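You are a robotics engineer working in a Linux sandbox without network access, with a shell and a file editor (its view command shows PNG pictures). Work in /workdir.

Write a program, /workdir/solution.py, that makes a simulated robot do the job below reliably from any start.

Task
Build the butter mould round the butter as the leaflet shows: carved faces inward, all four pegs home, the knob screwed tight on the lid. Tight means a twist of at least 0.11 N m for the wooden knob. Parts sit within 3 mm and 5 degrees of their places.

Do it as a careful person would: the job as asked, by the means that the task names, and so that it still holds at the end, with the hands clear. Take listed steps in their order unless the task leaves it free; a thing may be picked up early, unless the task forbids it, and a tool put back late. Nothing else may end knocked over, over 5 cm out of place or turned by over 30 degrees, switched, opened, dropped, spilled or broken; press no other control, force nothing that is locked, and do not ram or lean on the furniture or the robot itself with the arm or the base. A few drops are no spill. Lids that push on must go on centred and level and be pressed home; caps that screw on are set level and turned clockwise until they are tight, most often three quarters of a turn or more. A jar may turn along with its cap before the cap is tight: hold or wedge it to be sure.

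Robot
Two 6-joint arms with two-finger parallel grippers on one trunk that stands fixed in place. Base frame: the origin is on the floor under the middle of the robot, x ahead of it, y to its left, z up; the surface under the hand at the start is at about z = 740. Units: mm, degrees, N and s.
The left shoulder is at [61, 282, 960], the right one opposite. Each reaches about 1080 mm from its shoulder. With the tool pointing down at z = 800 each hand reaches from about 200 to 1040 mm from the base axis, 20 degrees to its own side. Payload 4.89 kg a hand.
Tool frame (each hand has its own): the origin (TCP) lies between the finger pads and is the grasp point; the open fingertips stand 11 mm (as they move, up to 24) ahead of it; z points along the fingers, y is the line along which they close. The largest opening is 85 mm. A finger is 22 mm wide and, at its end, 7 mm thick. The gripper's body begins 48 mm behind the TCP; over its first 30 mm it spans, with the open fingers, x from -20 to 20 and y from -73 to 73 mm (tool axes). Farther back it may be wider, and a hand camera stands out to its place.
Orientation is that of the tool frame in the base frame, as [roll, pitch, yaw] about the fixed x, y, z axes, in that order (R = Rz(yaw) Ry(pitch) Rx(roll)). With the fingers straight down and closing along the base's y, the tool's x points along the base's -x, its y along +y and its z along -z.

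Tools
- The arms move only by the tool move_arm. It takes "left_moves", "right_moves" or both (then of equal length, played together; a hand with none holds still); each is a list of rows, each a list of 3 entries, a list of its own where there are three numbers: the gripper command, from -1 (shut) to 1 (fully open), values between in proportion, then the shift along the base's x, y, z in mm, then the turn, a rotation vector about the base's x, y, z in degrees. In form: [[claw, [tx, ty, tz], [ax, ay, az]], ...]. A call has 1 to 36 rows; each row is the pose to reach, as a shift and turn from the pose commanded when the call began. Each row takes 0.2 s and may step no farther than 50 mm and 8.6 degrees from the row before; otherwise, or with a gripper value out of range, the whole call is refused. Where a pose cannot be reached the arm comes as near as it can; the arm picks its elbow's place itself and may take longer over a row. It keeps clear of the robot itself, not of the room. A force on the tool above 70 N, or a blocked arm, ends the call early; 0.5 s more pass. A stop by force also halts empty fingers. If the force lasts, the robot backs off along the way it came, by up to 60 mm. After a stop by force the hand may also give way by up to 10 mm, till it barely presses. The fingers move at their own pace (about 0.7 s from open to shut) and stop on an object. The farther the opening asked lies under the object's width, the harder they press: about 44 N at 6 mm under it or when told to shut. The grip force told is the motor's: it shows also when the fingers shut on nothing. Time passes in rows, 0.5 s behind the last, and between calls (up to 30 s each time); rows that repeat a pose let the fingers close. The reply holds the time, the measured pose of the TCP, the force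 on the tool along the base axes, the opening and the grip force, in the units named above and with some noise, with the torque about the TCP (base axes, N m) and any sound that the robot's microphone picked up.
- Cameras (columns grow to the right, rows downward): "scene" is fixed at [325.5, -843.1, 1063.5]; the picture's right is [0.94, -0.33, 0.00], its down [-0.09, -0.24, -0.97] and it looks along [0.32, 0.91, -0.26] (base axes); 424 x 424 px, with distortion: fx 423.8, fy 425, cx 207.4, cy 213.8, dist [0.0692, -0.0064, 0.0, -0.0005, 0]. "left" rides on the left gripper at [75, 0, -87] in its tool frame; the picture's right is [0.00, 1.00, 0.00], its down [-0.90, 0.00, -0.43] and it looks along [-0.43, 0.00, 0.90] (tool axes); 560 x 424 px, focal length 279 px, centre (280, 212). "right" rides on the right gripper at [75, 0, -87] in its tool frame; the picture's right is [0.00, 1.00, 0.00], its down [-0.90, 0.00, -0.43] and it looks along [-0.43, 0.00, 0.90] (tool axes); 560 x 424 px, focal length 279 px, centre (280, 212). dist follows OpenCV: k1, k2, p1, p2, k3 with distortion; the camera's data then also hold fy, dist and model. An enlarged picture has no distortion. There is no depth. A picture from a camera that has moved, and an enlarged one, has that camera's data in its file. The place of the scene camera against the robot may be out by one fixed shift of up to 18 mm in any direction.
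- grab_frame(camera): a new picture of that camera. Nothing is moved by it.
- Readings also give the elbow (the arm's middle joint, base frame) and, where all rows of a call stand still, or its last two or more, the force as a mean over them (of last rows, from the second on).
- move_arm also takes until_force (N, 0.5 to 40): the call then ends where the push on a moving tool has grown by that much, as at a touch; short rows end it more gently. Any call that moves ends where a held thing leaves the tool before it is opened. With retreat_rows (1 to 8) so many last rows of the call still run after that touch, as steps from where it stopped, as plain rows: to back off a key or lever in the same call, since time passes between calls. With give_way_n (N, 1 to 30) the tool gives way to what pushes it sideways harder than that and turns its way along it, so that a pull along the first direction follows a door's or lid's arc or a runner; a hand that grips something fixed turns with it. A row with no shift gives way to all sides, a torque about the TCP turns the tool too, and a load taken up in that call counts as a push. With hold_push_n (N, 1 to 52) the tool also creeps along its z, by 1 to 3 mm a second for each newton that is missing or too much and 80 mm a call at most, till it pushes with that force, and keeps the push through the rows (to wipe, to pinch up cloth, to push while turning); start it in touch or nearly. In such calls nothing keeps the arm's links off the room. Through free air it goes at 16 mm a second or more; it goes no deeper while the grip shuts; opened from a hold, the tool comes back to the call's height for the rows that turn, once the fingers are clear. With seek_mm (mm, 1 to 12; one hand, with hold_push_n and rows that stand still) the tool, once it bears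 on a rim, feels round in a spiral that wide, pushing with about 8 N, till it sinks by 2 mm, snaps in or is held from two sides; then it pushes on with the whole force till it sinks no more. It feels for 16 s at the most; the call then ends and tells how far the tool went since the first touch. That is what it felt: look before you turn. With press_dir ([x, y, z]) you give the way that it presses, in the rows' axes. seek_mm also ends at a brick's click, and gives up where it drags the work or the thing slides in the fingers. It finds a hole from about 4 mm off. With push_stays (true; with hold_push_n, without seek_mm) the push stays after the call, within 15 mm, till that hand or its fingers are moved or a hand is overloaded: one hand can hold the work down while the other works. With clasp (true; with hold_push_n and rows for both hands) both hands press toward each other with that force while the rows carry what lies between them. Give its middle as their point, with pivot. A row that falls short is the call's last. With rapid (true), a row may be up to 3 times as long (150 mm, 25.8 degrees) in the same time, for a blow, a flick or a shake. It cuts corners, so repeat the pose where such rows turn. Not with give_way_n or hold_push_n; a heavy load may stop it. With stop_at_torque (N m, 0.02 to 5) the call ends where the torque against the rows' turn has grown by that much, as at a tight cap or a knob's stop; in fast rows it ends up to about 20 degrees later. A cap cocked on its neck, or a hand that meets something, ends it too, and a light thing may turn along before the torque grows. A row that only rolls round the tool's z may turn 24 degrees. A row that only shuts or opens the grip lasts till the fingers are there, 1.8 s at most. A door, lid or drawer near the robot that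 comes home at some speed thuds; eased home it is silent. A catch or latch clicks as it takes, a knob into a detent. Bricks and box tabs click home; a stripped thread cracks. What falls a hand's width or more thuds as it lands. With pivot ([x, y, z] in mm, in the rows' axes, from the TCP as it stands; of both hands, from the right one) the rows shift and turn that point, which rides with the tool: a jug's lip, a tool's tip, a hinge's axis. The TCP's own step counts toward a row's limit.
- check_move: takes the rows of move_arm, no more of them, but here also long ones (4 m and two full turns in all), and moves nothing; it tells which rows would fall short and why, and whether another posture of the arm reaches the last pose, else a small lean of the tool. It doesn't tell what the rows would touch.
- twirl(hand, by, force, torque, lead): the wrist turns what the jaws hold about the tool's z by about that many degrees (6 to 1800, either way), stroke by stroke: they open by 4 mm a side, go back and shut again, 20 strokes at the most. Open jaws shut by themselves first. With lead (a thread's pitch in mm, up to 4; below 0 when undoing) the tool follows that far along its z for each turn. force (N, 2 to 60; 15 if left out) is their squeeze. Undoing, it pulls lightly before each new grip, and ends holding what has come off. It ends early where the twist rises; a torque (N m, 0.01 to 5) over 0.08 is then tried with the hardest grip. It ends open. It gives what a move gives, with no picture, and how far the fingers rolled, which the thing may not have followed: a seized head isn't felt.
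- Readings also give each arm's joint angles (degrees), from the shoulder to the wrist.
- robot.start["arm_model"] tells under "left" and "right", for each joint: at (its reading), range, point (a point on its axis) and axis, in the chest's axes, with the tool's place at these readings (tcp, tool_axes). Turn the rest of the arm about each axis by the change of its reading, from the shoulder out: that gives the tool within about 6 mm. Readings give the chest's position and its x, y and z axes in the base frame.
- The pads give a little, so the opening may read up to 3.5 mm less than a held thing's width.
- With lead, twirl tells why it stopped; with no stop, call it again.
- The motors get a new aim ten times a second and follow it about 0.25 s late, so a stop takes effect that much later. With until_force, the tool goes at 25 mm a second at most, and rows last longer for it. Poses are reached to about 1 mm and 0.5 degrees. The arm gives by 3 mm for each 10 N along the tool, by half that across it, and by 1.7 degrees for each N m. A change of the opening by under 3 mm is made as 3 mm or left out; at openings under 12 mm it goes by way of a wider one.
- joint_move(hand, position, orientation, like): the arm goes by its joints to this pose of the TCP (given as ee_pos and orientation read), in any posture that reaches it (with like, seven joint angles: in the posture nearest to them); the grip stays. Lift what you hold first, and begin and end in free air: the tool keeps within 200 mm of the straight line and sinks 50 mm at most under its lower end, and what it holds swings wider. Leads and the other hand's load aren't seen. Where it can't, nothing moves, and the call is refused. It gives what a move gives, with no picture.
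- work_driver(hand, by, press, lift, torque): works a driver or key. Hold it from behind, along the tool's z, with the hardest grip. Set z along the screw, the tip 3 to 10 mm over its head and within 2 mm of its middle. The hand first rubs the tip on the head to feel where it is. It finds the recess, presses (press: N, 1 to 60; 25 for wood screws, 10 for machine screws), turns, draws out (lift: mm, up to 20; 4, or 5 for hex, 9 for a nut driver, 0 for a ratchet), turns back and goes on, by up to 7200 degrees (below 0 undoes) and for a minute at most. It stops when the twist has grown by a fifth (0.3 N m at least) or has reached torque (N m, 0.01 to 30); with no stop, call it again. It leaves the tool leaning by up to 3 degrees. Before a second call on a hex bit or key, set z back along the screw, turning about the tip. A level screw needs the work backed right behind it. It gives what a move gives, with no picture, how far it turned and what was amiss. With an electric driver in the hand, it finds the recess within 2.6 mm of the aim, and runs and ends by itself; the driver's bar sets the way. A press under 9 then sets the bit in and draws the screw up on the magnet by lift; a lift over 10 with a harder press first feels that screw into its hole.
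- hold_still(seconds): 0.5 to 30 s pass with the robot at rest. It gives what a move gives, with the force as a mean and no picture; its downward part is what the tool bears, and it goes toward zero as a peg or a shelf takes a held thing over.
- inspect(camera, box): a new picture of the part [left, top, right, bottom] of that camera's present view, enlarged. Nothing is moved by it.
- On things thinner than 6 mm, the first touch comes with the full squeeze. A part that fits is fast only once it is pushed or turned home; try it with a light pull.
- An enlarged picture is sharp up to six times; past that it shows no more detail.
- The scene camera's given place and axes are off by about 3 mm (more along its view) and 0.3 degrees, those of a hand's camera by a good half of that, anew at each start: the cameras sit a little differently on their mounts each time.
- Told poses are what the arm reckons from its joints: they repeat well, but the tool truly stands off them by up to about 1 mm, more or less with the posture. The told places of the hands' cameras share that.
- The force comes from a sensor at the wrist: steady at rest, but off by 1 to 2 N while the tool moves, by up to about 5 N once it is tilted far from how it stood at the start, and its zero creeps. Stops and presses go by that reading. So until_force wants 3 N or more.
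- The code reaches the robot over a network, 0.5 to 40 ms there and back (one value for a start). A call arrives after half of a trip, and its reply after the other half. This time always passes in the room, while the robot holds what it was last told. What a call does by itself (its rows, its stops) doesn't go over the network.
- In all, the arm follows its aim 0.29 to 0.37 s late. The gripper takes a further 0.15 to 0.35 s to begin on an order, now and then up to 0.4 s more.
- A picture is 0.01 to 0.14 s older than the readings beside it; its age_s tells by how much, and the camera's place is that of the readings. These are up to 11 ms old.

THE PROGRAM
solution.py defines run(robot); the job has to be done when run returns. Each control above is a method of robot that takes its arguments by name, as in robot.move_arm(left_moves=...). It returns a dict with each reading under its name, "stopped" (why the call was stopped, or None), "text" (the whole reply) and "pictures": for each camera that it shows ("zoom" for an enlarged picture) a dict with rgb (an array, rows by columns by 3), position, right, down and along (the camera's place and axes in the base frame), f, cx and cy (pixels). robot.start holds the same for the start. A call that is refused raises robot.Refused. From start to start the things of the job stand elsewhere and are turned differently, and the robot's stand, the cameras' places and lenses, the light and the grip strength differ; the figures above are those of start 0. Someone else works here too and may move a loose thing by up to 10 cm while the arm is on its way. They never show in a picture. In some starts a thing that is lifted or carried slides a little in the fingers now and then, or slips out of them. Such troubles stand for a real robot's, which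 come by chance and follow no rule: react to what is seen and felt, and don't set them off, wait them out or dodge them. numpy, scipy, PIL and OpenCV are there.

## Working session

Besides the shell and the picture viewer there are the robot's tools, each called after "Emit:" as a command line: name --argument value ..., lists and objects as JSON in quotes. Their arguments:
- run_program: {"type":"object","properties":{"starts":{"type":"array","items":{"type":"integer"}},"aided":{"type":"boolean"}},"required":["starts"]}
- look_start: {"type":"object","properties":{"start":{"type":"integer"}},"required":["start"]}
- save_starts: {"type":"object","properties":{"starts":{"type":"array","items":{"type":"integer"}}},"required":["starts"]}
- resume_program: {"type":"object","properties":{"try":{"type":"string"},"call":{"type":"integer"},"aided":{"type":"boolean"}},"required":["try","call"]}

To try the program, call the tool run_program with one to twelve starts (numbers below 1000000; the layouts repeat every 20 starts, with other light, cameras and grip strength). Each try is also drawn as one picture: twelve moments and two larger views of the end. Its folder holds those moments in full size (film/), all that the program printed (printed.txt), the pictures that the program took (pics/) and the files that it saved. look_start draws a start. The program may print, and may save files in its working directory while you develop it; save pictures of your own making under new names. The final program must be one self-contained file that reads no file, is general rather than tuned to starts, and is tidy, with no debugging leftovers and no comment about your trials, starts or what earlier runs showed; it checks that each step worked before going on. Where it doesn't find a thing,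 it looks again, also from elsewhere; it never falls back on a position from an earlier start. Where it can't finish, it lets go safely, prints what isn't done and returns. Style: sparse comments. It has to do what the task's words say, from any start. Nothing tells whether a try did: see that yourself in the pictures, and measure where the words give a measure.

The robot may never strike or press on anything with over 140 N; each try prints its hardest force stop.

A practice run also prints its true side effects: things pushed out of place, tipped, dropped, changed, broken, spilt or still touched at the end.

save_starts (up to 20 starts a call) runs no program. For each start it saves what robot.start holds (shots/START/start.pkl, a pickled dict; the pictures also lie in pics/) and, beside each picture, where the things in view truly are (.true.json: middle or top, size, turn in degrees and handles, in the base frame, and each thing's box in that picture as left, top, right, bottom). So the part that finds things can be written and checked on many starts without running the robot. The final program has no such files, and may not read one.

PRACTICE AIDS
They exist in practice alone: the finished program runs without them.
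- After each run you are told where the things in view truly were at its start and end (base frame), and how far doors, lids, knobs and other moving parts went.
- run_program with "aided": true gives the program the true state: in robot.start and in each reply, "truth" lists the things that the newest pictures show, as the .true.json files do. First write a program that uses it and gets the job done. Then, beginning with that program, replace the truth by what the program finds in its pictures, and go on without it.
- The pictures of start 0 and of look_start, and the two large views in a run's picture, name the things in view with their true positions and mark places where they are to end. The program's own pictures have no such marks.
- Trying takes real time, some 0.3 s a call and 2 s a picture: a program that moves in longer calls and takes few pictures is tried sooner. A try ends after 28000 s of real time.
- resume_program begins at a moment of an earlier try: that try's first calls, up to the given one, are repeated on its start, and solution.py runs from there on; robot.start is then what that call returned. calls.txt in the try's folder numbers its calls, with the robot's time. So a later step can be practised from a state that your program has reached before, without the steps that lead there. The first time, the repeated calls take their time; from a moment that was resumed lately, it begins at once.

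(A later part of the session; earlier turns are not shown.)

```bash
cd /workdir; cat src/d_job.py; cat src/z_debug.py
```

```text
# ---------------------------------------------------------------- the job

class Kind:
    """A sort of part: how it stands at first, how it is gripped and how far it may stray on the bed.

    foot is the height of its foot over the table, tips that of the fingertips over its foot.
    width is the opening that holds it and shut the opening to ask for.
    """

    def __init__(self, name, shape, foot, width, tips, yaws, play, offset=0.0, shut=0.0):
        self.name, self.shape, self.width, self.shut = name, shape, width, shut
        self.rest = pose(z=TABLE + foot)
        self.play = np.array([play[0], play[1], 0, 0, 0, play[2]])
        self.height = shape.bounds[:, 2].max()
        self.grasps = [pose(yaw=yaw) @ pose(offset, 0, tips + finger_reach(width)) for yaw in yaws]


END_BOARD = Kind("end board", END, 8, 16, 45, (90, -90), (1.5, 8, 2))
COLD_BUTTER = Kind("butter", BUTTER, 4, 48, 22, (0, 180), (4, 4, 3), shut=45.2)
CARVED_SIDE = Kind("carved side", SIDE, 8, 16, 47, (0, 180), (6, 8, 3), offset=-15)
LOCKING_PEG = Kind("peg", PEG, 7, 11, 60.5, (0, 180), (3, 3, 4))
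MOULD_LID = Kind("lid", LID, 0, 54, 12.8, (0, 180), (3, 3, 3))
WOODEN_KNOB = Kind("knob", KNOB, 0, 35.5, 21, range(0, 360, 30), (3, 3, 0))

HALF_TURN = pose(yaw=180)
SEEN, SURE = 0.5, 0.62
THREAD_PITCH = 1.25
KNOB_TORQUE = 0.25


class Load:
    """A held part, its pose in the hand and where it was picked up."""

    def __init__(self, kind, seat, source):
        self.kind, self.seat, self.source = kind, seat, source


class Piece:
    """A part that is on the bed, and its pose in the bed's frame."""

    def __init__(self, kind, at):
        self.kind, self.at = kind, at
        self.seen = False


class Job:
    def __init__(self, robot):
        self.robot = robot
        self.hands = {side: Hand(robot, side) for side in ("left", "right")}
        self.bed = None
        self.pieces = {}
        self.leads = collections.defaultdict(list)
        self.misses = collections.Counter()

    def take_turn(self, side):
        for name, hand in self.hands.items():
            if name != side:
                hand.park()
        return self.hands[side]

    # ---- looking

    def obstacles(self, hand, but=None, bed=None):
        bed = self.bed if bed is None else bed
        things = [(piece.kind.shape, bed @ piece.at) for piece in self.pieces.values() if piece is not but]
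        if hand.load:
            things.append((hand.load.kind.shape, hand.at @ hand.load.seat))
        return things

    @staticmethod
    def lookouts(hand):
        spots = [(x, y * hand.sign, 1080, 0) for x, y in ((500, 280), (700, 280), (820, 400), (560, 20), (560, 500))]
        spots += [(x, y * hand.sign, 1040, 70 * hand.sign) for y in (420, 160) for x in (450, 620, 780)]
        return [pose(*spot) for spot in spots]

    def find_bed(self, hand):
        first = pose(580, 0, 1060) if self.bed is None else pose(*self.bed[:2, 3], 1060)
        for lookout in [first, first @ pose(yaw=60 * hand.sign)] + self.lookouts(hand):
            hand.travel(lookout, 85)
            view = hand.look()
            held = self.obstacles(hand)[len(self.pieces):]
            for slab in detect(view, SLAB, pose(z=TABLE), lookout[:2, 3], 280, held, limit=4):
                guess = slab.at
                if self.bed is not None and abs(wrap(yaw_of(guess) - yaw_of(self.bed))) > 90:
                    guess = guess @ HALF_TURN
                found = fit(view, BED, guess, (5, 5, 2, 0, 0, 2), self.obstacles(hand, bed=guess))
                if found.score > SURE and found.count > 50:
                    self.bed = pose(*found.at[:2, 3], TABLE, yaw_of(found.at))
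                    return
        raise Trouble("the marble bed was not found")

    def calibrate_camera(self, hand):
        if self.bed is None:
            self.find_bed(hand)
        poses = [self.bed @ pose(z=200, yaw=yaw) for yaw in (0, 90, 180, 270)]
        poses = sorted(sorted(poses, key=lambda at: abs(hand.wrist(at)))[:3], key=hand.wrist)
        views, fits = [], []
        hand.travel(poses[0], 85)
        for at in poses:
            hand.go(at, settle=2)
            views.append(hand.look())
            fits.append(fit(views[-1], BED, self.bed, (7, 7, 4, 0, 0, 2), slack=0.7))
        if min(found.score for found in fits) > SURE:
            mount, bed, error = calibrate(views, fits)
            if error < 0.6:
                hand.mount, self.bed = mount, pose(*bed[:2, 3], TABLE, yaw_of(bed))
                return
        self.bed = None
        raise Trouble("the %s camera could not be calibrated" % hand.side)

    def measure(self, hand, view, names=()):
        """Updates the bed and the named pieces from a view; False if the bed is not where it was."""
        found = fit(view, BED, self.bed, (3, 3, 0, 0, 0, 1), self.obstacles(hand))
        if found.score < SURE or found.count < 25:
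            return False
        self.bed = found.at
        for name in names:
            piece = self.pieces[name]
            guess, others = self.bed @ piece.at, self.obstacles(hand, piece)
            found = fit(view, piece.kind.shape, guess, piece.kind.play, others)
            if found.score < SURE:
                farther = fit(view, piece.kind.shape, guess, 3 * piece.kind.play, others)
                found = farther if farther.score > found.score + 0.15 else found
            piece.seen = found.score > SEEN
            if piece.seen:
                piece.at = inv(self.bed) @ found.at
        return True

    def review(self, hand, turn=0):
        """Measures the mould from above."""
        for _ in range(3):
            hand.travel(hand.easiest([self.bed @ pose(z=215, yaw=turn + yaw) for yaw in (0, 180)]), 85)
            if self.measure(hand, hand.look(), list(self.pieces)):
                return
            self.find_bed(hand)
        raise Trouble("the mould could not be measured")

    def on_mould(self, at):
        local = inv(self.bed) @ at
        return abs(local[0, 3]) < 110 and abs(local[1, 3]) < 90

    # ---- picking

    def candidates(self, hand, kind):
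        """Places where such a part seems to be: those seen before, then from a search."""
        leads = self.leads[kind]
        lookouts, second_looks = self.lookouts(hand), 2
        while leads or lookouts:
            if leads:
                at = leads.pop(0)
                yield at
                if second_looks:
                    second_looks -= 1
                    leads.clear()
                    lookouts.insert(0, pose(*at[:2, 3], 1040))
                continue
            lookout = lookouts.pop(0)
            hand.travel(lookout, 85)
            fits = detect(hand.look(), kind.shape, kind.rest, lookout[:2, 3], 330, self.obstacles(hand),
                          turns=1 if kind is WOODEN_KNOB else 180, limit=8)
            leads += [found.at for found in fits
                      if found.score > SURE and found.count > 30 and not self.on_mould(found.at)]
            if kind is CARVED_SIDE:
                leads.sort(key=lambda at: at[0, 3])

    def carved_way(self, hand, at):
        """The side's pose with its carved face toward its -y, or None if no carving shows."""
        for guess in sorted((at, at @ HALF_TURN), key=lambda face: -face[0, 1]):
            hand.travel(guess @ pose(0, -90, 190, 90), 85)
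            view = hand.look(carry(guess, SIDE.bounds))
            if fit(view, CARVED_FACE, guess, (4, 3, 2, 0, 0, 2)).score > SEEN + 0.05:
                return guess
        return None

    def fetch(self, hand, kind, goals):
        """Finds and picks up a part, with a grasp that lets the wrist bring it to one of the goals."""
        if hand.load:
            return
        for at in self.candidates(hand, kind):
            if kind is CARVED_SIDE:
                at = self.carved_way(hand, at)
                if at is None:
                    continue
            grasps = sorted(kind.grasps, key=lambda g: max(
                abs(hand.wrist(at @ g)), min(abs(hand.wrist(self.bed @ goal @ g)) for goal in goals)))
            grasp = grasps[3 * self.misses[kind] % 9 if kind is WOODEN_KNOB else 0]
            at = self.close_in(hand, kind, at, grasp)
            if at is not None:
                self.take(hand, kind, at, grasp)
                hand.go(raised(hand.aim, 40), 15)
                hand.rise()
                return
        raise Trouble("no %s was found" % kind.name)

    def close_in(self, hand, kind, at, grasp):
        """Measures the part from just above it."""
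        hand.travel(raised(at @ grasp, kind.height - grasp[2, 3] + 50), kind.width + 16)
        view = hand.look(carry(at, kind.shape.bounds))
        found = fit(view, kind.shape, at, (7, 7, 0, 0, 0, 3 * kind.play[5]), self.obstacles(hand))
        return found.at if found.score > SURE else None

    def take(self, hand, kind, at, grasp):
        """Lowers the open fingers round the part and shuts them."""
        target = at @ grasp
        hand.travel(raised(target, kind.height - grasp[2, 3] + 30), kind.width + 16)
        if hand.feel(target, 6, 5) > 2:
            self.misses[kind] += 1
            raise Trouble("the fingers met something beside the %s" % kind.name)
        hand.grip(kind.shut)
        if hand.squeeze < 2.5 or abs(hand.width - kind.width) > 3:
            hand.grip(kind.width + 16)
            raise Trouble("the fingers missed the %s" % kind.name)
        x, _, z = (inv(hand.at) @ target)[:3, 3]
        hand.load = Load(kind, pose(x, 0, z) @ inv(grasp), at)

    @staticmethod
    def check_load(hand, view):
        """Sees whether the part has slid in the fingers: straight down, or else in any way."""
        hand.check_grip()
        load = hand.load
        guess = hand.at @ load.seat
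        sunk = fit(view, load.kind.shape, guess, (0, 0, 12, 0, 0, 0), frame=hand.at, slack=0.15)
        if sunk.score < SURE + 0.05:
            swung = fit(view, load.kind.shape, guess, (8, 0, 15, 0, 20, 0), frame=hand.at, slack=0.15)
            if swung.score > max(sunk.score + 0.15, SURE):
                load.seat = inv(hand.at) @ swung.at
                return
        drop = (inv(hand.at) @ sunk.at - load.seat)[2, 3]
        if sunk.score > SEEN and abs(drop) > 1.5:
            load.seat = raised(load.seat, drop)

    # ---- placing

    def hover(self, hand, goal, height, names, turns):
        """Holds the part above its goal, measures both, and returns the hand's pose at the goal.

        goal() gives the part's place in the bed's frame from the latest measurements.
        """
        def target():
            return hand.easiest([self.bed @ goal() @ pose(yaw=yaw) @ inv(hand.load.seat) for yaw in turns])

        for _ in range(5):
            before = target()
            hand.travel(raised(before, height))
            view = hand.look()
            self.check_load(hand, view)
            if not self.measure(hand, view, names):
                self.find_bed(hand)
                continue
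            change = inv(before) @ target()
            if norm(change[:2, 3]) < 3 and norm(turn_of(change)) < 2:
                return target()
        raise Trouble("the %s does not come to rest over its place" % hand.load.kind.name)

    def seat(self, hand, goal, start, force, names=(), turns=(0, 180), margin=3.5):
        """Lowers the held part from start mm above its place until it bears there.

        Where it sticks higher than the margin, it is tried a little farther along the fingers' faces.
        """
        for shift in (0, 0, 2, -2, 4, -4):
            target = self.hover(hand, goal, start + 8, names, turns) @ pose(shift)
            hand.go(raised(target, start), 20, settle=1)
            if hand.feel(raised(target, 5), force, 3) < 1.5:
                hand.feel(raised(target, -5 - force / 2), force, 1.2 if force > 4 else 0.8)
            if (hand.at - target)[2, 3] < margin:
                hand.check_grip()
                return
            hand.go(raised(target, start + 8), 15)
        raise Trouble("the %s does not go into its place" % hand.load.kind.name)

    @staticmethod
    def release(hand):
        width, hand.load = hand.load.kind.width, None
        hand.grip(width + 11)
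        hand.go(raised(hand.aim, 35), 15)

    def confirm(self, hand, name, kind, goal, tolerance):
        """Looks, from two sides if need be, whether the part that was let go is in its place."""
        piece = self.pieces[name] = Piece(kind, goal())
        for turn in (0, 90):
            self.review(hand, turn)
            off = inv(goal()) @ piece.at
            if piece.seen and (np.abs(off[:2, 3]) < tolerance).all() and abs(yaw_of(off)) < 4:
                return
        del self.pieces[name]
        if piece.seen:
            self.leads[kind].insert(0, self.bed @ piece.at)
        raise Trouble("the %s is not in its place" % kind.name)

    def add_end(self, hand, sx):
        def slot():
            return pose(SLOT_X * sx, 0, MARBLE_TOP)

        self.fetch(hand, END_BOARD, [slot(), slot() @ HALF_TURN])
        self.seat(hand, slot, 20, 16)
        self.release(hand)
        self.confirm(hand, "end %+d" % sx, END_BOARD, slot, (2, 5))

    def add_butter(self, hand):
        def base():
            return pose(z=BASE_TOP)

        self.fetch(hand, COLD_BUTTER, [base(), base() @ HALF_TURN])
        self.seat(hand, base, 72, 4, margin=10)
        self.release(hand)
        self.confirm(hand, "butter", COLD_BUTTER, base, (2.5, 2.5))

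    def ends(self):
        return [self.pieces["end %+d" % sx].at for sx in (1, -1)]

    def side_place(self, sy, distance):
        """A side's pose in line with the tenons, at a distance from the middle of the end boards."""
        x = np.clip(np.mean([end[0, 3] for end in self.ends()]), -0.5, 0.5)
        y = max(sy * end[1, 3] for end in self.ends()) + distance
        return pose(x, sy * y, MARBLE_TOP, 0 if sy > 0 else 180)

    def add_side(self, hand, sy):
        """Stands a side on the marble, clear of the tenons."""
        def beside():
            return self.side_place(sy, TENON_TIP + 12)

        self.fetch(hand, CARVED_SIDE, [beside()])
        self.seat(hand, beside, 72, 5, ("end +1", "end -1"), turns=(0,), margin=25)
        self.release(hand)
        self.confirm(hand, "side %+d" % sy, CARVED_SIDE, beside, (20, 8))

    def thread_side(self, hand, sy):
        """Slides a standing side over the tenons, as far as the inner finger lets it."""
        piece = self.pieces["side %+d" % sy]
        if hand.load:
            self.release(hand)
            self.review(hand)
        at, ends = self.bed @ piece.at, self.ends()
        grasp = min((pose(z=CARVED_SIDE.grasps[0][2, 3], yaw=yaw) for yaw in (0, 180)),
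                    key=lambda g: abs(hand.wrist(at @ g)))
        self.take(hand, CARVED_SIDE, at, grasp)
        lined_up, threaded = self.side_place(sy, TENON_TIP + 10), self.side_place(sy, 58)
        if sy * piece.at[1, 3] > sy * lined_up[1, 3] - 4:
            hand.feel(self.bed @ lined_up @ inv(hand.load.seat), 8, 3)
        hand.feel(self.bed @ threaded @ inv(hand.load.seat), 6, 3)
        piece.at = inv(self.bed) @ hand.at @ hand.load.seat
        self.release(hand)
        self.review(hand)
        if sy * piece.at[1, 3] > min(sy * end[1, 3] for end in self.ends()) + TENON_TIP + 2:
            raise Trouble("the side does not go over the tenons")

    def push_side(self, hand, sy, lean=13.0, opening=45.0):
        """Pushes a side home with the fingertips, level with the base so that it does not tip."""
        piece = self.pieces["side %+d" % sy]

        def fingertips(y, z):
            across, up = 11 * np.cos(np.radians(lean)), 11 * np.sin(np.radians(lean))
            frame = self.bed @ pose(0, sy * (y + 7.9 + across), z + up - 0.8, roll=-sy * lean)
            return hand.easiest([frame @ pose(z=finger_reach(opening), yaw=yaw) for yaw in (90, -90)])

        start = sy * piece.at[1, 3] + 7
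        hand.travel(fingertips(start, MARBLE_TOP + 80), opening)
        if (hand.feel(fingertips(start, MARBLE_TOP + 5), 6, 5) > 2
                or hand.feel(fingertips(start, MARBLE_TOP - 2.5), 4, 1.2) > 5):
            raise Trouble("the fingers met something beside the side")
        level = MARBLE_TOP + max((hand.at - fingertips(start, MARBLE_TOP))[2, 3], 0) + 1.8
        hand.go(fingertips(start, level))
        hand.feel(fingertips(SIDE_Y + 3, level), 8, 3)
        hand.feel(fingertips(SIDE_Y - 1.5, level), 5, 1)
        hand.go(fingertips(start, level + 5), 15)
        piece.at = pose(piece.at[0, 3], sy * SIDE_Y, MARBLE_TOP, 0 if sy > 0 else 180)
        self.review(hand)

    def slack(self, sy):
        """How far the side stands out from home, or hides the holes, at its worse end."""
        side = self.pieces["side %+d" % sy].at
        faces = sorted(carry(side, [(x, 8, 0) for x in both(SLOT_X)]), key=lambda point: -point[0])
        return max(sy * face[1] - SIDE_Y - 8 - min(0, sy * end[1, 3]) for face, end in zip(faces, self.ends()))

    def close_sides(self, hand):
        for _ in range(5):
            if max(self.slack(1), self.slack(-1)) < 1.5:
                return
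            self.push_side(hand, max((1, -1), key=lambda sy: sy * self.pieces["side %+d" % sy].at[1, 3]))
        if max(self.slack(1), self.slack(-1)) > 2.5:
            raise Trouble("the sides do not close")

    def square_up(self, hand):
        """Takes out the twist that tightening the knob leaves in the pegged frame."""
        for _ in range(2):
            sy = max((1, -1), key=self.slack)
            if self.slack(sy) > 1.3:
                self.push_side(hand, sy, lean=20, opening=20)

    def add_peg(self, hand, sx, sy):
        end, side = "end %+d" % sx, "side %+d" % sy

        def hole():
            x, y, _ = carry(self.pieces[end].at, (0, sy * HOLE_Y, 0))
            face = sy * carry(self.pieces[side].at, (sy * x, 8, 0))[1]
            y = np.clip((face + sy * y + 6) / 2, sy * y - 0.5, sy * y + 1.5)
            return pose(x, sy * y, MARBLE_TOP + TENON_TOP - SHANK)

        self.fetch(hand, LOCKING_PEG, [hole(), hole() @ HALF_TURN])
        self.seat(hand, hole, 60, 14, (end, side), margin=2.5)
        self.release(hand)
        self.confirm(hand, "peg %+d %+d" % (sx, sy), LOCKING_PEG, hole, (4, 4))

    def add_lid(self, hand):
        walls = ("end +1", "end -1", "side +1", "side -1")

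        def opening():
            sides = [self.pieces[name].at for name in walls[2:]]
            return pose(np.mean([end[0, 3] for end in self.ends()]), np.mean([side[1, 3] for side in sides]),
                        BASE_TOP + COLD_BUTTER.height, np.mean([wrap(yaw_of(side), 180) for side in sides]))

        self.fetch(hand, MOULD_LID, [opening(), opening() @ HALF_TURN])
        self.seat(hand, opening, 36, 4, walls)
        self.release(hand)
        self.confirm(hand, "lid", MOULD_LID, opening, (3, 3))

    def twirl(self, hand, by):
        """Turns the knob on; True once it resists with the torque asked for."""
        start = hand.aim
        reply = self.robot.twirl(hand=hand.side, by=by, force=15, torque=KNOB_TORQUE, lead=THREAD_PITCH)
        hand.read(reply)
        hand.aim, hand.opening = hand.at, hand.width
        hand.go(raised(start, (hand.at - start)[2, 3]), settle=1)
        return "rose to the torque" in reply["text"]

    def add_knob(self, hand):
        def on_stud():
            return self.pieces["lid"].at @ pose(z=29.8)

        def screwed_down():
            return self.pieces["lid"].at @ pose(z=22.3)

        self.fetch(hand, WOODEN_KNOB, [on_stud() @ pose(yaw=yaw) for yaw in range(0, 360, 30)])
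        self.seat(hand, on_stud, 30, 5, ("lid",), turns=range(0, 360, 30), margin=2.5)
        start, hand.load = hand.at, None
        if not any(self.twirl(hand, 720) for _ in range(6)) or not self.twirl(hand, 90):
            raise Trouble("the knob does not tighten")
        sunk = (start - hand.at)[2, 3]
        hand.go(raised(hand.aim, 35), 15)
        self.confirm(hand, "knob", WOODEN_KNOB, screwed_down, (3, 3))
        print("sunk", sunk)

    # ---- the whole

    def attempt(self, step, hand, *where):
        for tries_left in range(3, -1, -1):
            try:
                return step(hand, *where)
            except Trouble as trouble:
                if not tries_left or isinstance(trouble, Dropped):
                    raise
                print("Trying again:", trouble)
                hand.rise()

    def build(self):
        left = self.take_turn("left")
        self.attempt(self.calibrate_camera, left)
        right = self.take_turn("right")
        self.attempt(self.calibrate_camera, right)
        for sx in (1, -1):
            self.attempt(self.add_end, right, sx)
        self.take_turn("left")
        self.attempt(self.add_butter, left)
        for sy in (1, -1):
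            for step in (self.add_side, self.thread_side, self.push_side):
                self.attempt(step, left, sy)
        self.attempt(self.close_sides, left)
        self.take_turn("right")
        for sx, sy in ((1, 1), (-1, -1), (1, -1), (-1, 1)):
            self.attempt(self.add_peg, right, sx, sy)
        self.attempt(self.add_lid, right)
        self.attempt(self.add_knob, right)
        self.attempt(self.square_up, right)
        right.park()


def run(robot):
    job = Job(robot)
    try:
        job.build()
        print("The mould is built.")
    except (Trouble, robot.Refused) as trouble:
        print("Not finished:", trouble)
        for hand in job.hands.values():
            hand.look()


# ---- development hooks
import pickle, time, sys
import builtins
def print(*a):
    with open('log.txt', 'a') as f: builtins.print(*a, file=f)
    if str(a[0]).startswith(('Trying', 'Not', 'The ')): builtins.print(*a)
np.set_printoptions(precision=1, suppress=True, linewidth=200)
_D = dict(n=0, view=None, truth=None, depth=0, t=0, calls=0, fits=[], t0=time.time())
_NAMES = {id(v): k for k, v in list(globals().items()) if isinstance(v, Shape)}
def _v6(T): return np.r_[T[:3, 3], yaw_of(T), tilt_of(T)]
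def _flush():
    if _D['view'] is not None:
        pickle.dump(dict(_D['view'], fits=_D['fits']), open('v%03d.pkl' % _D['n'], 'wb'))
    _D['fits'] = []
_view_of = Hand.view_of
def view_of(self, picture):
    _flush(); _D['n'] += 1
    _D['view'] = dict(pic={k: v for k, v in picture.items()}, mount=self.mount, hand=self.at, width=self.width, truth=_D['truth'], side=self.side)
    print('  view %d t=%.0f call %d %s at' % (_D['n'], _D['t'], _D['calls'], self.side), _v6(self.at), 'w', self.width, 'ff', self.squeeze, 'f %.0f' % picture['f'])
    return _view_of(self, picture)
Hand.view_of = view_of
_TN = dict(BED='marble bed', SLAB='marble bed', END='end board', SIDE='carved side', BUTTER='cold butter', PEG='locking peg', LID='mould lid', KNOB='wooden knob')
def _err(shape, at):
    c = carry(at, shape.middle); n = _NAMES.get(id(shape))
    tt = [t for t in _D['truth'] or [] if t['name'] == _TN.get(n)]
    if not tt: return ''
    t = min(tt, key=lambda t: norm(c - t['centre']))
    return 'err %s yaw %.1f tilt %s' % (c - t['centre'], wrap(yaw_of(at) - t['yaw'], 180), t['tilt'])
_fit = fit
def fit(view, shape, guess, span, others=(), frame=None, *a, **k):
    f = _fit(view, shape, guess, span, others, frame, *a, **k)
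    if not _D['depth']:
        fr = guess if frame is None else frame
        d = inv(fr) @ f.at @ inv(guess) @ fr
        print('    fit %-6s %.2f/%d d' % (_NAMES.get(id(shape)), f.score, f.count), np.r_[d[:3, 3], turn_of(d)], _err(shape, f.at))
        _D['fits'].append(dict(name=_NAMES.get(id(shape)), at=f.at, score=f.score, matches=f.matches, guess=guess, span=span, frame=frame, others=[(_NAMES.get(id(s)), T) for s, T in others], k=k))
    return f
_detect = detect
def detect(view, shape, *a, **k):
    _D['depth'] += 1
    fs = _detect(view, shape, *a, **k)
    _D['depth'] -= 1
    print('    detect', _NAMES.get(id(shape)), *['%.2f/%d@%d,%d' % (f.score, f.count, *f.at[:2, 3]) for f in fs])
    _D['fits'] += [dict(name=_NAMES.get(id(shape)), at=f.at, score=f.score, matches=f.matches, det=True) for f in fs]
    return fs
_cal = calibrate
def calibrate(v, f):
    m, b, e = _cal(v, f); print('    calib', m[:3, 3], turn_of(m).round(2).tolist(), _v6(b), 'rms %.2f' % e); return m, b, e
_feel = Hand.feel
def feel(self, target, force, *a, **k):
    r = _feel(self, target, force, *a, **k); print('    feel short %.1f' % r, 'STOP' if self.stopped else '', 'off', (self.at - target)[:3, 3], 'F', _D['F'][self.side], 'call', _D['calls']); return r
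Hand.feel = feel
_grip = Hand.grip
def grip(self, o):
    _grip(self, o); print('    grip %.1f -> w %.1f ff %.1f' % (o, self.width, self.squeeze))
Hand.grip = grip
def _wrapm(name):
    o = getattr(Job, name)
    def w(self, hand, *a, **k):
        print('>', name, hand.side, *[x for x in a if isinstance(x, (int, str))], 't=%.0f call %d real %.0f' % (_D['t'], _D['calls'], time.time() - _D['t0']))
        r = o(self, hand, *a, **k)
        if name == 'review': print('   ', *['%s %s' % (n, _v6(p.at)[[0, 1, 3]]) for n, p in self.pieces.items()])
        return r
    setattr(Job, name, w)
for _n in dir(Job):
    if _n.startswith('add_') or _n in ('push_side', 'thread_side', 'review', 'fetch', 'calibrate_camera', 'find_bed', 'close_sides', 'square_up', 'stand_up', 'set_aside'): _wrapm(_n)
class _Spy:
    def __init__(s, r): s._r = r; s.start = r.start; s.Refused = r.Refused
    def __getattr__(s, n):
        def call(**k):
            r = getattr(s._r, n)(**k); _D['calls'] += 1
            if r.get('pictures'): _D['truth'] = r.get('truth')
            if 't' in r: _D['t'] = r['t']
            if 'left_force' in r: _D['F'] = dict(left=r['left_force'], right=r['right_force'])
            ex = [l for l in r['text'].split('\n') if not l.startswith(('left', 'right', 'chest', 't:')) and 'as was asked' not in l and 'of its own' not in l and l]
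            if ex and n not in ('grab_frame', 'inspect'): print('    !! call', _D['calls'], 't', _D['t'], n, ex, r.get('left_grip_width'), r.get('right_grip_width'))
            return r
        return call
_run = run
def run(robot):
    _D['truth'] = robot.start.get('truth')
    try: _run(_Spy(robot))
    finally:
        _flush(); print("real %.0f" % (time.time() - _D["t0"]))
```

```bash
cd /workdir; cat src/b_vision.py
```

```text
# ---------------------------------------------------------------- vision

SEEN, SURE = 0.5, 0.62


def lookup(image, pixels):
    flat = (pixels.reshape(1, -1, 2) - 0.5).astype(np.float32)
    chunks = [cv2.remap(image, flat[:, k:k + 30000], None, cv2.INTER_LINEAR)
              for k in range(0, flat.shape[1], 30000)]
    return np.concatenate(chunks, axis=1).reshape(pixels.shape[:-1] + image.shape[2:])


def edge_field(image, blur, spread):
    """Edge directions as doubled angles, with a length near 1 at any clear edge."""
    smooth = cv2.GaussianBlur(image, (0, 0), blur)
    gy, gx = np.gradient(smooth, axis=(0, 1))
    xx, yy, xy = (gx * gx).sum(2), (gy * gy).sum(2), (gx * gy).sum(2)
    floor = (1.2 + 0.016 * smooth.mean(2)) ** 2
    field = np.dstack([xx - yy, 2 * xy]) / (xx + yy + floor)[..., None]
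    return cv2.GaussianBlur(field, (0, 0), spread)


def hue_of(image):
    """Redness and yellowness of each pixel, taking the greyest things in view as neutral."""
    logs = np.log(image + 4)
    hue = logs[..., :2] - logs[..., 1:]
    lit = hue[image[..., 1] >= min(50, np.median(image[..., 1]))]
    warmth = lit.sum(1)
    return np.moveaxis(hue - np.median(lit[warmth <= np.percentile(warmth, 40)], axis=0), 2, 0)


def doubled(normals):
    return np.stack([normals[..., 0] ** 2 - normals[..., 1] ** 2, 2 * normals[..., 0] * normals[..., 1]], -1)


class View:
    """A picture, the camera's pose, and the gripper that hides a part of it."""

    def __init__(self, picture, mount, hand, width):
        self.rgb = picture["rgb"].astype(np.float32)
        self.size = np.array(self.rgb.shape[1::-1])
        self.focal = picture["f"]
        self.centre = np.array([picture["cx"], picture["cy"]])
        self.told = np.eye(4)
        self.told[:3, :3] = Rotation.from_matrix(
            np.column_stack([picture[axis] for axis in ("right", "down", "along")])).as_matrix()
        self.told[:3, 3] = picture["position"]
        self.camera = self.told @ mount
        self.hand, self.width = hand, width
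        self.gripper = [planes_of(points) for points in gripper_solids(width)]
        self.smooth = cv2.GaussianBlur(self.rgb, (0, 0), 0.9)
        self.field = edge_field(self.rgb, 1.1, 2.5)
        self.hue = hue_of(self.smooth)

    def project(self, points, camera=None):
        camera = self.camera if camera is None else camera
        local = (points - camera[:3, 3]) @ camera[:3, :3]
        return self.centre + self.focal * local[..., :2] / np.maximum(local[..., 2:], 1)

    def cells(self, pixels):
        return tuple(np.clip(pixels[..., axis], 0, self.size[axis] - 1).astype(int) for axis in (1, 0))

    def clear(self, points, others=()):
        """Which points are in the picture with nothing in front of them."""
        pixels = self.project(points)
        keep = ((pixels > 4) & (pixels < self.size - 4)).all(1)
        for solids, frame in [(self.gripper, self.hand)] + [(shape.solids, at) for shape, at in others]:
            back = inv(frame)
            eye, local = carry(back, self.camera[:3, 3]), carry(back, points)
            for planes in solids:
                keep &= ~hidden_by(planes, eye, local)
        return keep

    def samples(self, shape, at, others=()):
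        """The shape's visible edge points, in its own frame, and the edges' normals in the picture."""
        index = shape.seen_from(carry(inv(at), self.camera[:3, 3]))
        index = index[self.clear(carry(at, shape.points[index]), others)]
        points = shape.points[index]
        run = self.project(carry(at, points + 0.5 * shape.along[index])) - self.project(carry(at, points))
        length = norm(run, axis=1)
        share = np.minimum(1, length / (0.7 * length.max(initial=1e-9)))
        keep = np.diff(np.floor(np.cumsum(share)), prepend=0) > 0
        return points[keep], (run[:, ::-1] * (1, -1))[keep] / length[keep, None]

    def edges(self, pixels, normals, reach):
        """The offset along each normal to the likeliest edge, and how clear that edge is (0 to 1)."""
        steps = np.arange(-reach - 1.5, reach + 1.6, 0.5)
        profile = lookup(self.smooth, pixels[:, None] + steps[:, None] * normals[:, None])
        slope = norm(profile[:, 4:] - profile[:, :-4], axis=2) / 2
        slope /= 1.2 + 0.016 * profile.mean((1, 2))[:, None]
        before, here, after = slope[:, :-2], slope[:, 1:-1], slope[:, 2:]
        steps = steps[3:-3]
        worth = np.where((here >= before) & (here > after), np.sqrt(here) * np.exp(-(steps / reach) ** 2), 0)
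        rows, best = np.arange(len(pixels)), worth.argmax(1)
        before, here, after = before[rows, best], here[rows, best], after[rows, best]
        offset = steps[best] + np.clip(0.25 * (after - before) / (2 * here - before - after + 1e-6), -0.25, 0.25)
        return offset, np.where(worth[rows, best] > 0, here ** 2 / (here ** 2 + 0.6), 0)

    def blind(self):
        """The pixels at the picture's border or behind the gripper."""
        mask = np.ones(self.size[::-1], np.uint8)
        mask[2:-2, 2:-2] = 0
        for points in gripper_solids(self.width):
            pixels = np.clip(self.project(carry(self.hand, points)), -5000, 5000)
            cv2.fillConvexPoly(mask, cv2.convexHull(pixels.astype(np.int32)), 1)
        return cv2.dilate(mask, np.ones((5, 5))) > 0

    def bare(self):
        """The pixels that show the bare table, which is grey and rather dark."""
        light = self.smooth.mean(2)
        grey = ~self.blind & (cv2.blur(np.hypot(*self.hue), (3, 3)) < 0.13)
        table = grey & (light < 1.65 * np.percentile(light[grey], 35)) if grey.any() else grey
        return cv2.morphologyEx(table.astype(np.uint8), cv2.MORPH_OPEN, np.ones((5, 5))) > 0

    def paper(self):
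        return ~self.blind & ~self.bare & (np.hypot(*self.hue) < 0.16)

    def likeness(self, stuff):
        """How well each pixel's hue fits the material (0 to 1)."""
        red, yellow = self.hue
        margin = {"wood": np.minimum(yellow - 0.01, yellow - red + 0.06),
                  "butter": yellow - 2 * red,
                  "walnut": np.minimum(red - 0.07, red - 0.55 * yellow)}.get(stuff, np.ones_like(red))
        return np.clip(margin / 0.07, 0, 1).astype(np.float32)


class Fit:
    """A shape's pose as fitted to views, with the share of its edges that were found."""

    def __init__(self, at, score=0.0, matches=()):
        self.at, self.score, self.matches = at, score, matches
        self.count = sum(len(match[0]) for match in matches)


def refine(views, shape, frame, rest, step, sigma, others):
    """Fits the pose frame @ nudge(step) @ rest; sigma is how far each of the six may stray."""
    free = np.flatnonzero(sigma)
    probes = np.vstack([np.zeros(6), 0.05 * np.eye(6)[free]])
    prior = 4.0 / sigma[free] ** 2
    step = step.copy()
    for index, reach in enumerate((5, 4, 3, 2.5, 2, 2, 2)):
        at = frame @ nudge(step) @ rest
        if index in (0, 2, 5):
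            samples = [(view, *view.samples(shape, at, others)) for view in views]
            samples = [sample for sample in samples if len(sample[1]) >= 12]
            if not samples:
                return Fit(at)
        poses, rows = frame @ nudge(step + probes) @ rest, []
        for view, points, normals in samples:
            pixels = view.project(carry_all(poses, points))
            offset, clarity = view.edges(pixels[0], normals, reach)
            tolerance = 1.0 + 0.25 * view.focal / norm(carry(at, shape.middle) - view.camera[:3, 3])
            rows.append((offset, clarity, ((pixels[1:] - pixels[0]) * normals).sum(2).T / 0.05,
                         pixels[0] + offset[:, None] * normals, np.full(len(points), tolerance)))
        offset, clarity, slopes, edges, tolerance = map(np.concatenate, zip(*rows))
        change = np.zeros(len(free))
        for _ in range(4):
            miss = offset - slopes @ change
            weight = clarity / (1 + (miss / (0.3 * reach)) ** 2) ** 2
            change = np.linalg.solve(slopes.T @ (weight[:, None] * slopes) + np.diag(prior),
                                     slopes.T @ (weight * offset) - prior * step[free])
        step[free] += change
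    _, points, normals = zip(*samples)
    cuts = np.cumsum([len(part) for part in points])[:-1]
    return Fit(frame @ nudge(step) @ rest, np.mean(clarity * np.exp(-(miss / tolerance) ** 2)),
               list(zip(points, normals, np.split(edges, cuts), np.split(weight, cuts))))


def colour_match(views, shape, at, others):
    """How well the inside of the shape's outline has its material's colour (0 to 1)."""
    core = carry(at, shape.core)
    values = np.concatenate([lookup(view.likeness(shape.stuff), view.project(core))[view.clear(core, others)]
                             for view in views])
    return min(1, values.mean() / 0.7) if len(values) else 1


def fit(view, shape, guess, span, others=(), frame=None, slack=0.0):
    """Searches round the guess, span being the range of each shift and turn in the given frame.

    Those with no span may still give by slack.
    """
    frame = guess if frame is None else frame
    rest = inv(frame) @ guess
    span = np.array(span, float)
    points, normals = view.samples(shape, guess, others)
    if len(points) < 12:
        return Fit(guess)
    points, normals = points[::len(points) // 150 + 1], normals[::len(points) // 150 + 1]
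    trials = np.random.default_rng(0).triangular(-1, 0, 1, (min(4000, 25 ** np.count_nonzero(span)), 6)) * span
    poses = frame @ nudge(trials) @ rest
    pixels = view.project(carry_all(poses, points))
    support = (lookup(view.field, pixels) * doubled(normals)).sum(2).mean(1)
    starts = [np.zeros(6)]
    for _ in range(5):
        best = support.argmax()
        starts.append(trials[best])
        support[norm(pixels - pixels[best], axis=2).max(1) < 5] = -1
        if support.max() < 0:
            break
    sigma = np.where(span > 0, span, slack)
    fits = [refine([view], shape, frame, rest, start, sigma, others) for start in starts]

    def merit(found):
        strayed = norm(view.project(carry(found.at, points)) - view.project(carry(guess, points)), axis=1).mean()
        return found.score * min(1, found.count / len(points)) - min(0.08, 0.02 * strayed)

    best = max(fits, key=merit)
    best.score *= colour_match([view], shape, best.at, others)
    return best


def detect(view, shape, rest, centre, radius, others=(), turns=180, limit=6):
    """Fits of a shape that stands as in rest, shifted and turned to anywhere near the centre."""
    reach = norm(carry(rest, shape.corners)[:, :2], axis=1).max()
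    scale = 1.0 if reach < 45 else 2.0
    margin = int(reach / scale) + 4
    ticks = np.arange(-int(radius / scale) - margin, int(radius / scale) + margin + 1) * scale
    grid = np.dstack(np.meshgrid(centre[0] + ticks, centre[1] + ticks))
    index = shape.seen_from(carry(inv(rest), (0, 0, 1e5)))
    points, along = carry(rest, shape.points[index]), shape.along[index] @ rest[:3, :3].T
    level = np.abs(along[:, 2]) < 0.3
    points, along = points[level], along[level, :2] / norm(along[level, :2], axis=1, keepdims=True)

    def flattened(image, height):
        return lookup(image, view.project(np.dstack([grid, np.full(grid.shape[:2], height)])))

    top = points[:, 2].max()
    tiers = np.round((top - points[:, 2]) / 7)
    size = [cv2.getOptimalDFTSize(len(ticks))] * 2
    layers = []
    for tier in np.unique(tiers):
        if np.mean(tiers == tier) > 0.12:
            field = edge_field(flattened(view.smooth, points[tiers == tier, 2].mean()), 0.8, 0.9)
            layers.append((tiers == tier, np.fft.fft2((field @ (1, 1j)).astype(np.complex64), size)))
    best, best_yaw = np.zeros((len(ticks),) * 2), np.zeros((len(ticks),) * 2)
    for yaw in np.arange(0, turns, np.degrees(2.4 * scale / reach)):
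        turn = pose(yaw=yaw)[:2, :2]
        spectrum = 0
        for chosen, layer in layers:
            stamp = np.zeros(size, np.complex64)
            column, row = np.round(points[chosen, :2] @ turn.T / scale).astype(int).T
            np.add.at(stamp, (row, column), -doubled(along[chosen] @ turn.T) @ (1, 1j))
            spectrum = spectrum + layer * np.conj(np.fft.fft2(stamp))
        support = np.fft.ifft2(spectrum).real[:len(ticks), :len(ticks)] / len(points)
        best_yaw[support > best] = yaw
        best = np.maximum(best, support)
    best *= cv2.blur(flattened(view.likeness(shape.stuff), carry(rest, shape.corners)[:, 2].max()), (5, 5))
    best[norm(grid - centre[:2], axis=2) > radius] = 0
    fits = []
    for _ in range(limit):
        peak = np.unravel_index(best.argmax(), best.shape)
        if best[peak] < 0.12:
            break
        frame = pose(*grid[peak], TABLE, best_yaw[peak])
        best[norm(grid - grid[peak], axis=2) < 9] = 0
        guess = frame @ pose(z=-TABLE) @ rest
        found = fit(view, shape, guess, (5, 5, 0, 0, 0, 5 if turns > 1 else 0), others, frame)
        if found.count:
            fits.append(found)
    fits.sort(key=lambda found: -found.score)
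    return [found for k, found in enumerate(fits) if all(apart(found.at, other.at) > 35 for other in fits[:k])]


@functools.lru_cache(None)
def sketches_of(shape):
    """Directions to look from, and for each some edge points, their neighbours along the edge and inner points."""
    rng = np.random.default_rng(0)
    directions = Rotation.random(400, rng).apply((0, 0, 1))
    sketches = []
    for direction in directions:
        index = shape.seen_from(shape.middle + 350 * direction)
        length = np.cumsum(norm(np.cross(shape.along[index], direction), axis=1))
        index = index[np.searchsorted(length, (np.arange(40) + 0.5) * length[-1] / 40)]
        sketches.append(np.vstack([shape.points[index], shape.points[index] + shape.along[index],
                                   rng.choice(shape.core, 40)]))
    return directions, np.array(sketches) - shape.middle


class Tracer:
    """Rough, quick scores for many poses of a shape's middle in one view."""

    BINS = 12

    def __init__(self, view, shape):
        self.view, self.shape = view, shape
        colour = view.likeness(shape.stuff) * ~view.bare
        field = edge_field(view.rgb, 0.9, 0.6)
        angle = np.arctan2(field[..., 1], field[..., 0]) / (2 * np.pi) * self.BINS
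        edges = cv2.Canny(view.smooth.astype(np.uint8), 14, 28, L2gradient=True) > 0
        edges &= (norm(field, axis=2) > 0.35) & (cv2.dilate(colour, np.ones((5, 5))) > 0.6)
        gaps = [~edges | (np.abs(wrap(angle - k, self.BINS)) > 1.1) for k in range(self.BINS)]
        self.distance = np.array([cv2.distanceTransform(gap.astype(np.uint8), cv2.DIST_L2, 5) for gap in gaps])
        self.colour = np.where(view.blind, 0.8, cv2.blur(colour, (3, 3)))

    def score(self, poses, blur):
        view = self.view
        directions, sketches = sketches_of(self.shape)
        eye = np.einsum("nij,ni->nj", poses[:, :3, :3], view.camera[:3, 3] - poses[:, :3, 3])
        pixels = view.project(carry_all(poses, sketches[(eye @ directions.T).argmax(1)]))
        starts, ends, inner = np.split(pixels, 3, axis=1)
        run, cells = ends - starts, view.cells(starts)
        bins = np.round(np.arctan2(run[..., 0], -run[..., 1]) / np.pi * self.BINS).astype(int) % self.BINS
        edge = np.where(view.blind[cells], 0.4, 1 / (1 + (self.distance[(bins, *cells)] / blur) ** 2))
        return edge.mean(1) * self.colour[view.cells(inner)].mean(1)


def evolve(tracers, spots, others, rng):
    """Poses of the shape's middle, bred from random ones at the spots; the best come first."""
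    shape = tracers[0].shape
    corners = shape.corners[::len(shape.corners) // 40 + 1] - shape.middle
    half = shape.bounds[-1] - shape.middle
    stride = np.r_[1, 1, 1, np.minimum(57 / np.sqrt(half ** 2 @ (1 - np.eye(3))), 3)]

    def sunk(poses):
        return np.maximum(TABLE - 2 - (poses[:, 2, :3] @ corners.T).min(1) - poses[:, 2, 3], 0)

    turns = Rotation.random(100000, rng).as_rotvec(degrees=True)
    poses = nudge(np.hstack([rng.choice(spots, len(turns)), turns]))
    poses = poses[sunk(poses) < 6][:30000]
    if not len(poses):
        return []
    for keep, step in zip((1200, 800, 600, 400, 300, 250, 200, 150, 100, 100), (10, 8, 6, 5, 4, 3, 2.5, 2, 1.5, 1)):
        scores = np.concatenate([np.mean([tracer.score(batch, 1 + step / 2) for tracer in tracers], axis=0)
                                 for batch in np.array_split(poses, len(poses) // 2000 + 1)]) - 0.02 * sunk(poses)
        inner = carry_all(poses, shape.core[:10] - shape.middle).reshape(-1, 3)
        for thing, at in others:
            scores -= thing.holds(at, inner).reshape(len(poses), -1).mean(1)
        poses = poses[np.argsort(-scores)]
        niches = np.round(np.hstack([poses[:, :3, 3] / (norm(half) / 5 + 4), 2.5 * poses[:, 2, :3]]))
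        best = poses[np.sort(np.unique(niches, axis=0, return_index=True)[1])[:keep]]
        changes = rng.normal(size=(10 * keep, 6)) * (rng.random((10 * keep, 6)) < 0.5) * step * stride
        poses = np.concatenate([best, np.resize(best, (10 * keep, 4, 4)) @ nudge(changes)])
    return best


def settle(views, shape, middle, others):
    """Fits a shape from a rough pose of its middle: levelled where that fits as well, else free."""
    rest = pose(*-shape.middle)
    fits = [refine(views, shape, middle, rest, np.zeros(6), np.full(6, 6.0), others)]
    axis = middle[:3, np.abs(middle[2, :3]).argmax()]
    if abs(axis[2]) > 0.97:
        frame = pose(*middle[:3, 3])
        level = nudge(np.r_[0, 0, 0, np.degrees(np.cross(axis, (0, 0, np.sign(axis[2]))))]) @ inv(frame) @ middle
        fits.append(refine(views, shape, frame, level @ rest, np.zeros(6), np.array([6.0, 6, 6, 0, 0, 6]), others))
        fits[-1].score += 0.015
    for found in fits:
        found.score *= colour_match(views, shape, found.at, others)
        found.score *= share_inside(carry(found.at, shape.core), others) < 0.1
    return max(fits, key=lambda found: found.score)


def search(views, shape, centre, radius, others, limit):
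    """Fits of up to limit such shapes that lie in any way near the centre."""
    rng = np.random.default_rng(0)
    tracers = [Tracer(view, shape) for view in views]
    spots = np.column_stack([rng.normal(centre[:2], radius / 2, (600000, 2)),
                             TABLE + 4 + np.abs(rng.normal(0, 55, 600000))])
    cells = [view.cells(view.project(spots)) for view in views]
    seen = np.array([~view.blind[cell] for view, cell in zip(views, cells)])
    coloured = np.array([tracer.colour[cell] for tracer, cell in zip(tracers, cells)])
    spots = spots[(seen.sum(0) >= 2) & ((seen * coloured).sum(0) > 0.7 * seen.sum(0))]
    fits = []

    def known(but=None):
        return list(others) + [(shape, found.at) for found in fits if found is not but]

    while len(fits) < limit and len(spots):
        starts = []
        for at in evolve(tracers, spots, known(), rng):
            if len(starts) < 12 and sum(norm((at - other)[:3, 3]) < 15 for other in starts) < 4:
                starts.append(at)
        best = max([settle(views, shape, at, known()) for at in starts], key=lambda found: found.score, default=None)
        if best is None or best.score < SEEN + 0.06:
            break
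        fits.append(best)
    return [settle(views, shape, found.at @ pose(*shape.middle), known(found)) for found in fits]


class Surroundings:
    """What several views tell of the free room round a place."""

    CELL, SPAN = 5, 420

    def __init__(self, views, centre, bed):
        self.views = views
        self.corner = np.array(centre[:2]) - self.SPAN
        ticks = np.arange(0, 2 * self.SPAN + 1, self.CELL)
        self.grid = np.dstack(np.meshgrid(*(self.corner[:, None] + ticks), [TABLE]))
        bare, seen, paper = (self._in_any(self.grid, mask) for mask in (
            lambda view: view.bare, lambda view: ~view.blind, lambda view: view.paper))
        marble = SLAB.holds(raised(bed, -1), self.grid.reshape(-1, 3)).reshape(bare.shape)
        self.room = self._depth(bare & (self.grid[..., 0] > 230))
        self.cluttered = ~bare & ~marble
        white, known = (cv2.blur(mask.astype(np.float32), (28, 28)) for mask in (paper & self.cluttered, seen))
        leaflet = self.cluttered & (self._depth(white <= 0.62 * known) < 80)
        self.leaflet = np.where(leaflet, np.minimum(50 + 2.5 * self._depth(leaflet), 275), 0)

    def _in_any(self, points, mask):
        return np.any([mask(view)[view.cells(view.project(points))] for view in self.views], axis=0)

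    def _depth(self, mask):
        return cv2.distanceTransform(np.pad(mask, 1).astype(np.uint8), cv2.DIST_L2, 5)[1:-1, 1:-1] * self.CELL

    def risk(self, points):
        """A rough count of the points that lie inside something."""
        column, row = np.clip(np.round((points[:, :2] - self.corner) / self.CELL), 0, len(self.grid) - 1).astype(int).T
        height = points[:, 2] - TABLE
        chance = np.interp(height, (20, 24, 40, 46, 85, 95), (1, 0.4, 0.4, 0.1, 0.1, 0)) * self.cluttered[row, column]
        chance[height < self.leaflet[row, column]] = 1
        return chance[~self._in_any(points, lambda view: view.bare)].sum()

    def open_spots(self):
        """The roomiest places on the table."""
        room, spots = self.room.copy(), []
        while len(spots) < 10 and room.max() > 45:
            spots.append(self.grid[np.unravel_index(room.argmax(), room.shape)])
            room[norm(self.grid - spots[-1], axis=2) < 80] = 0
        return spots


def calibrate(views, fits):
    """The camera's offset on its mount and the bed's pose that best explain several views of the bed."""
    start = pose(*fits[0].at[:2, 3], TABLE, yaw_of(fits[0].at))
    sigma = np.array([2, 2, 2, 0.25, 0.25, 0.25, 20, 20, 0.3, 0.08, 0.08, 5])

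    def misses(values):
        mount, bed = nudge(values[:6]), start @ nudge(values[6:])
        rows = []
        for view, found in zip(views, fits):
            points, normals, pixels, weight = found.matches[0]
            miss = ((view.project(carry(bed, points), view.told @ mount) - pixels) * normals).sum(1)
            rows.append(miss * np.sqrt(weight))
        return np.concatenate(rows)

    values = least_squares(lambda v: np.concatenate([misses(v), 3 * v / sigma]), np.zeros(12)).x
    return nudge(values[:6]), start @ nudge(values[6:]), np.sqrt(np.mean(misses(values) ** 2))
```

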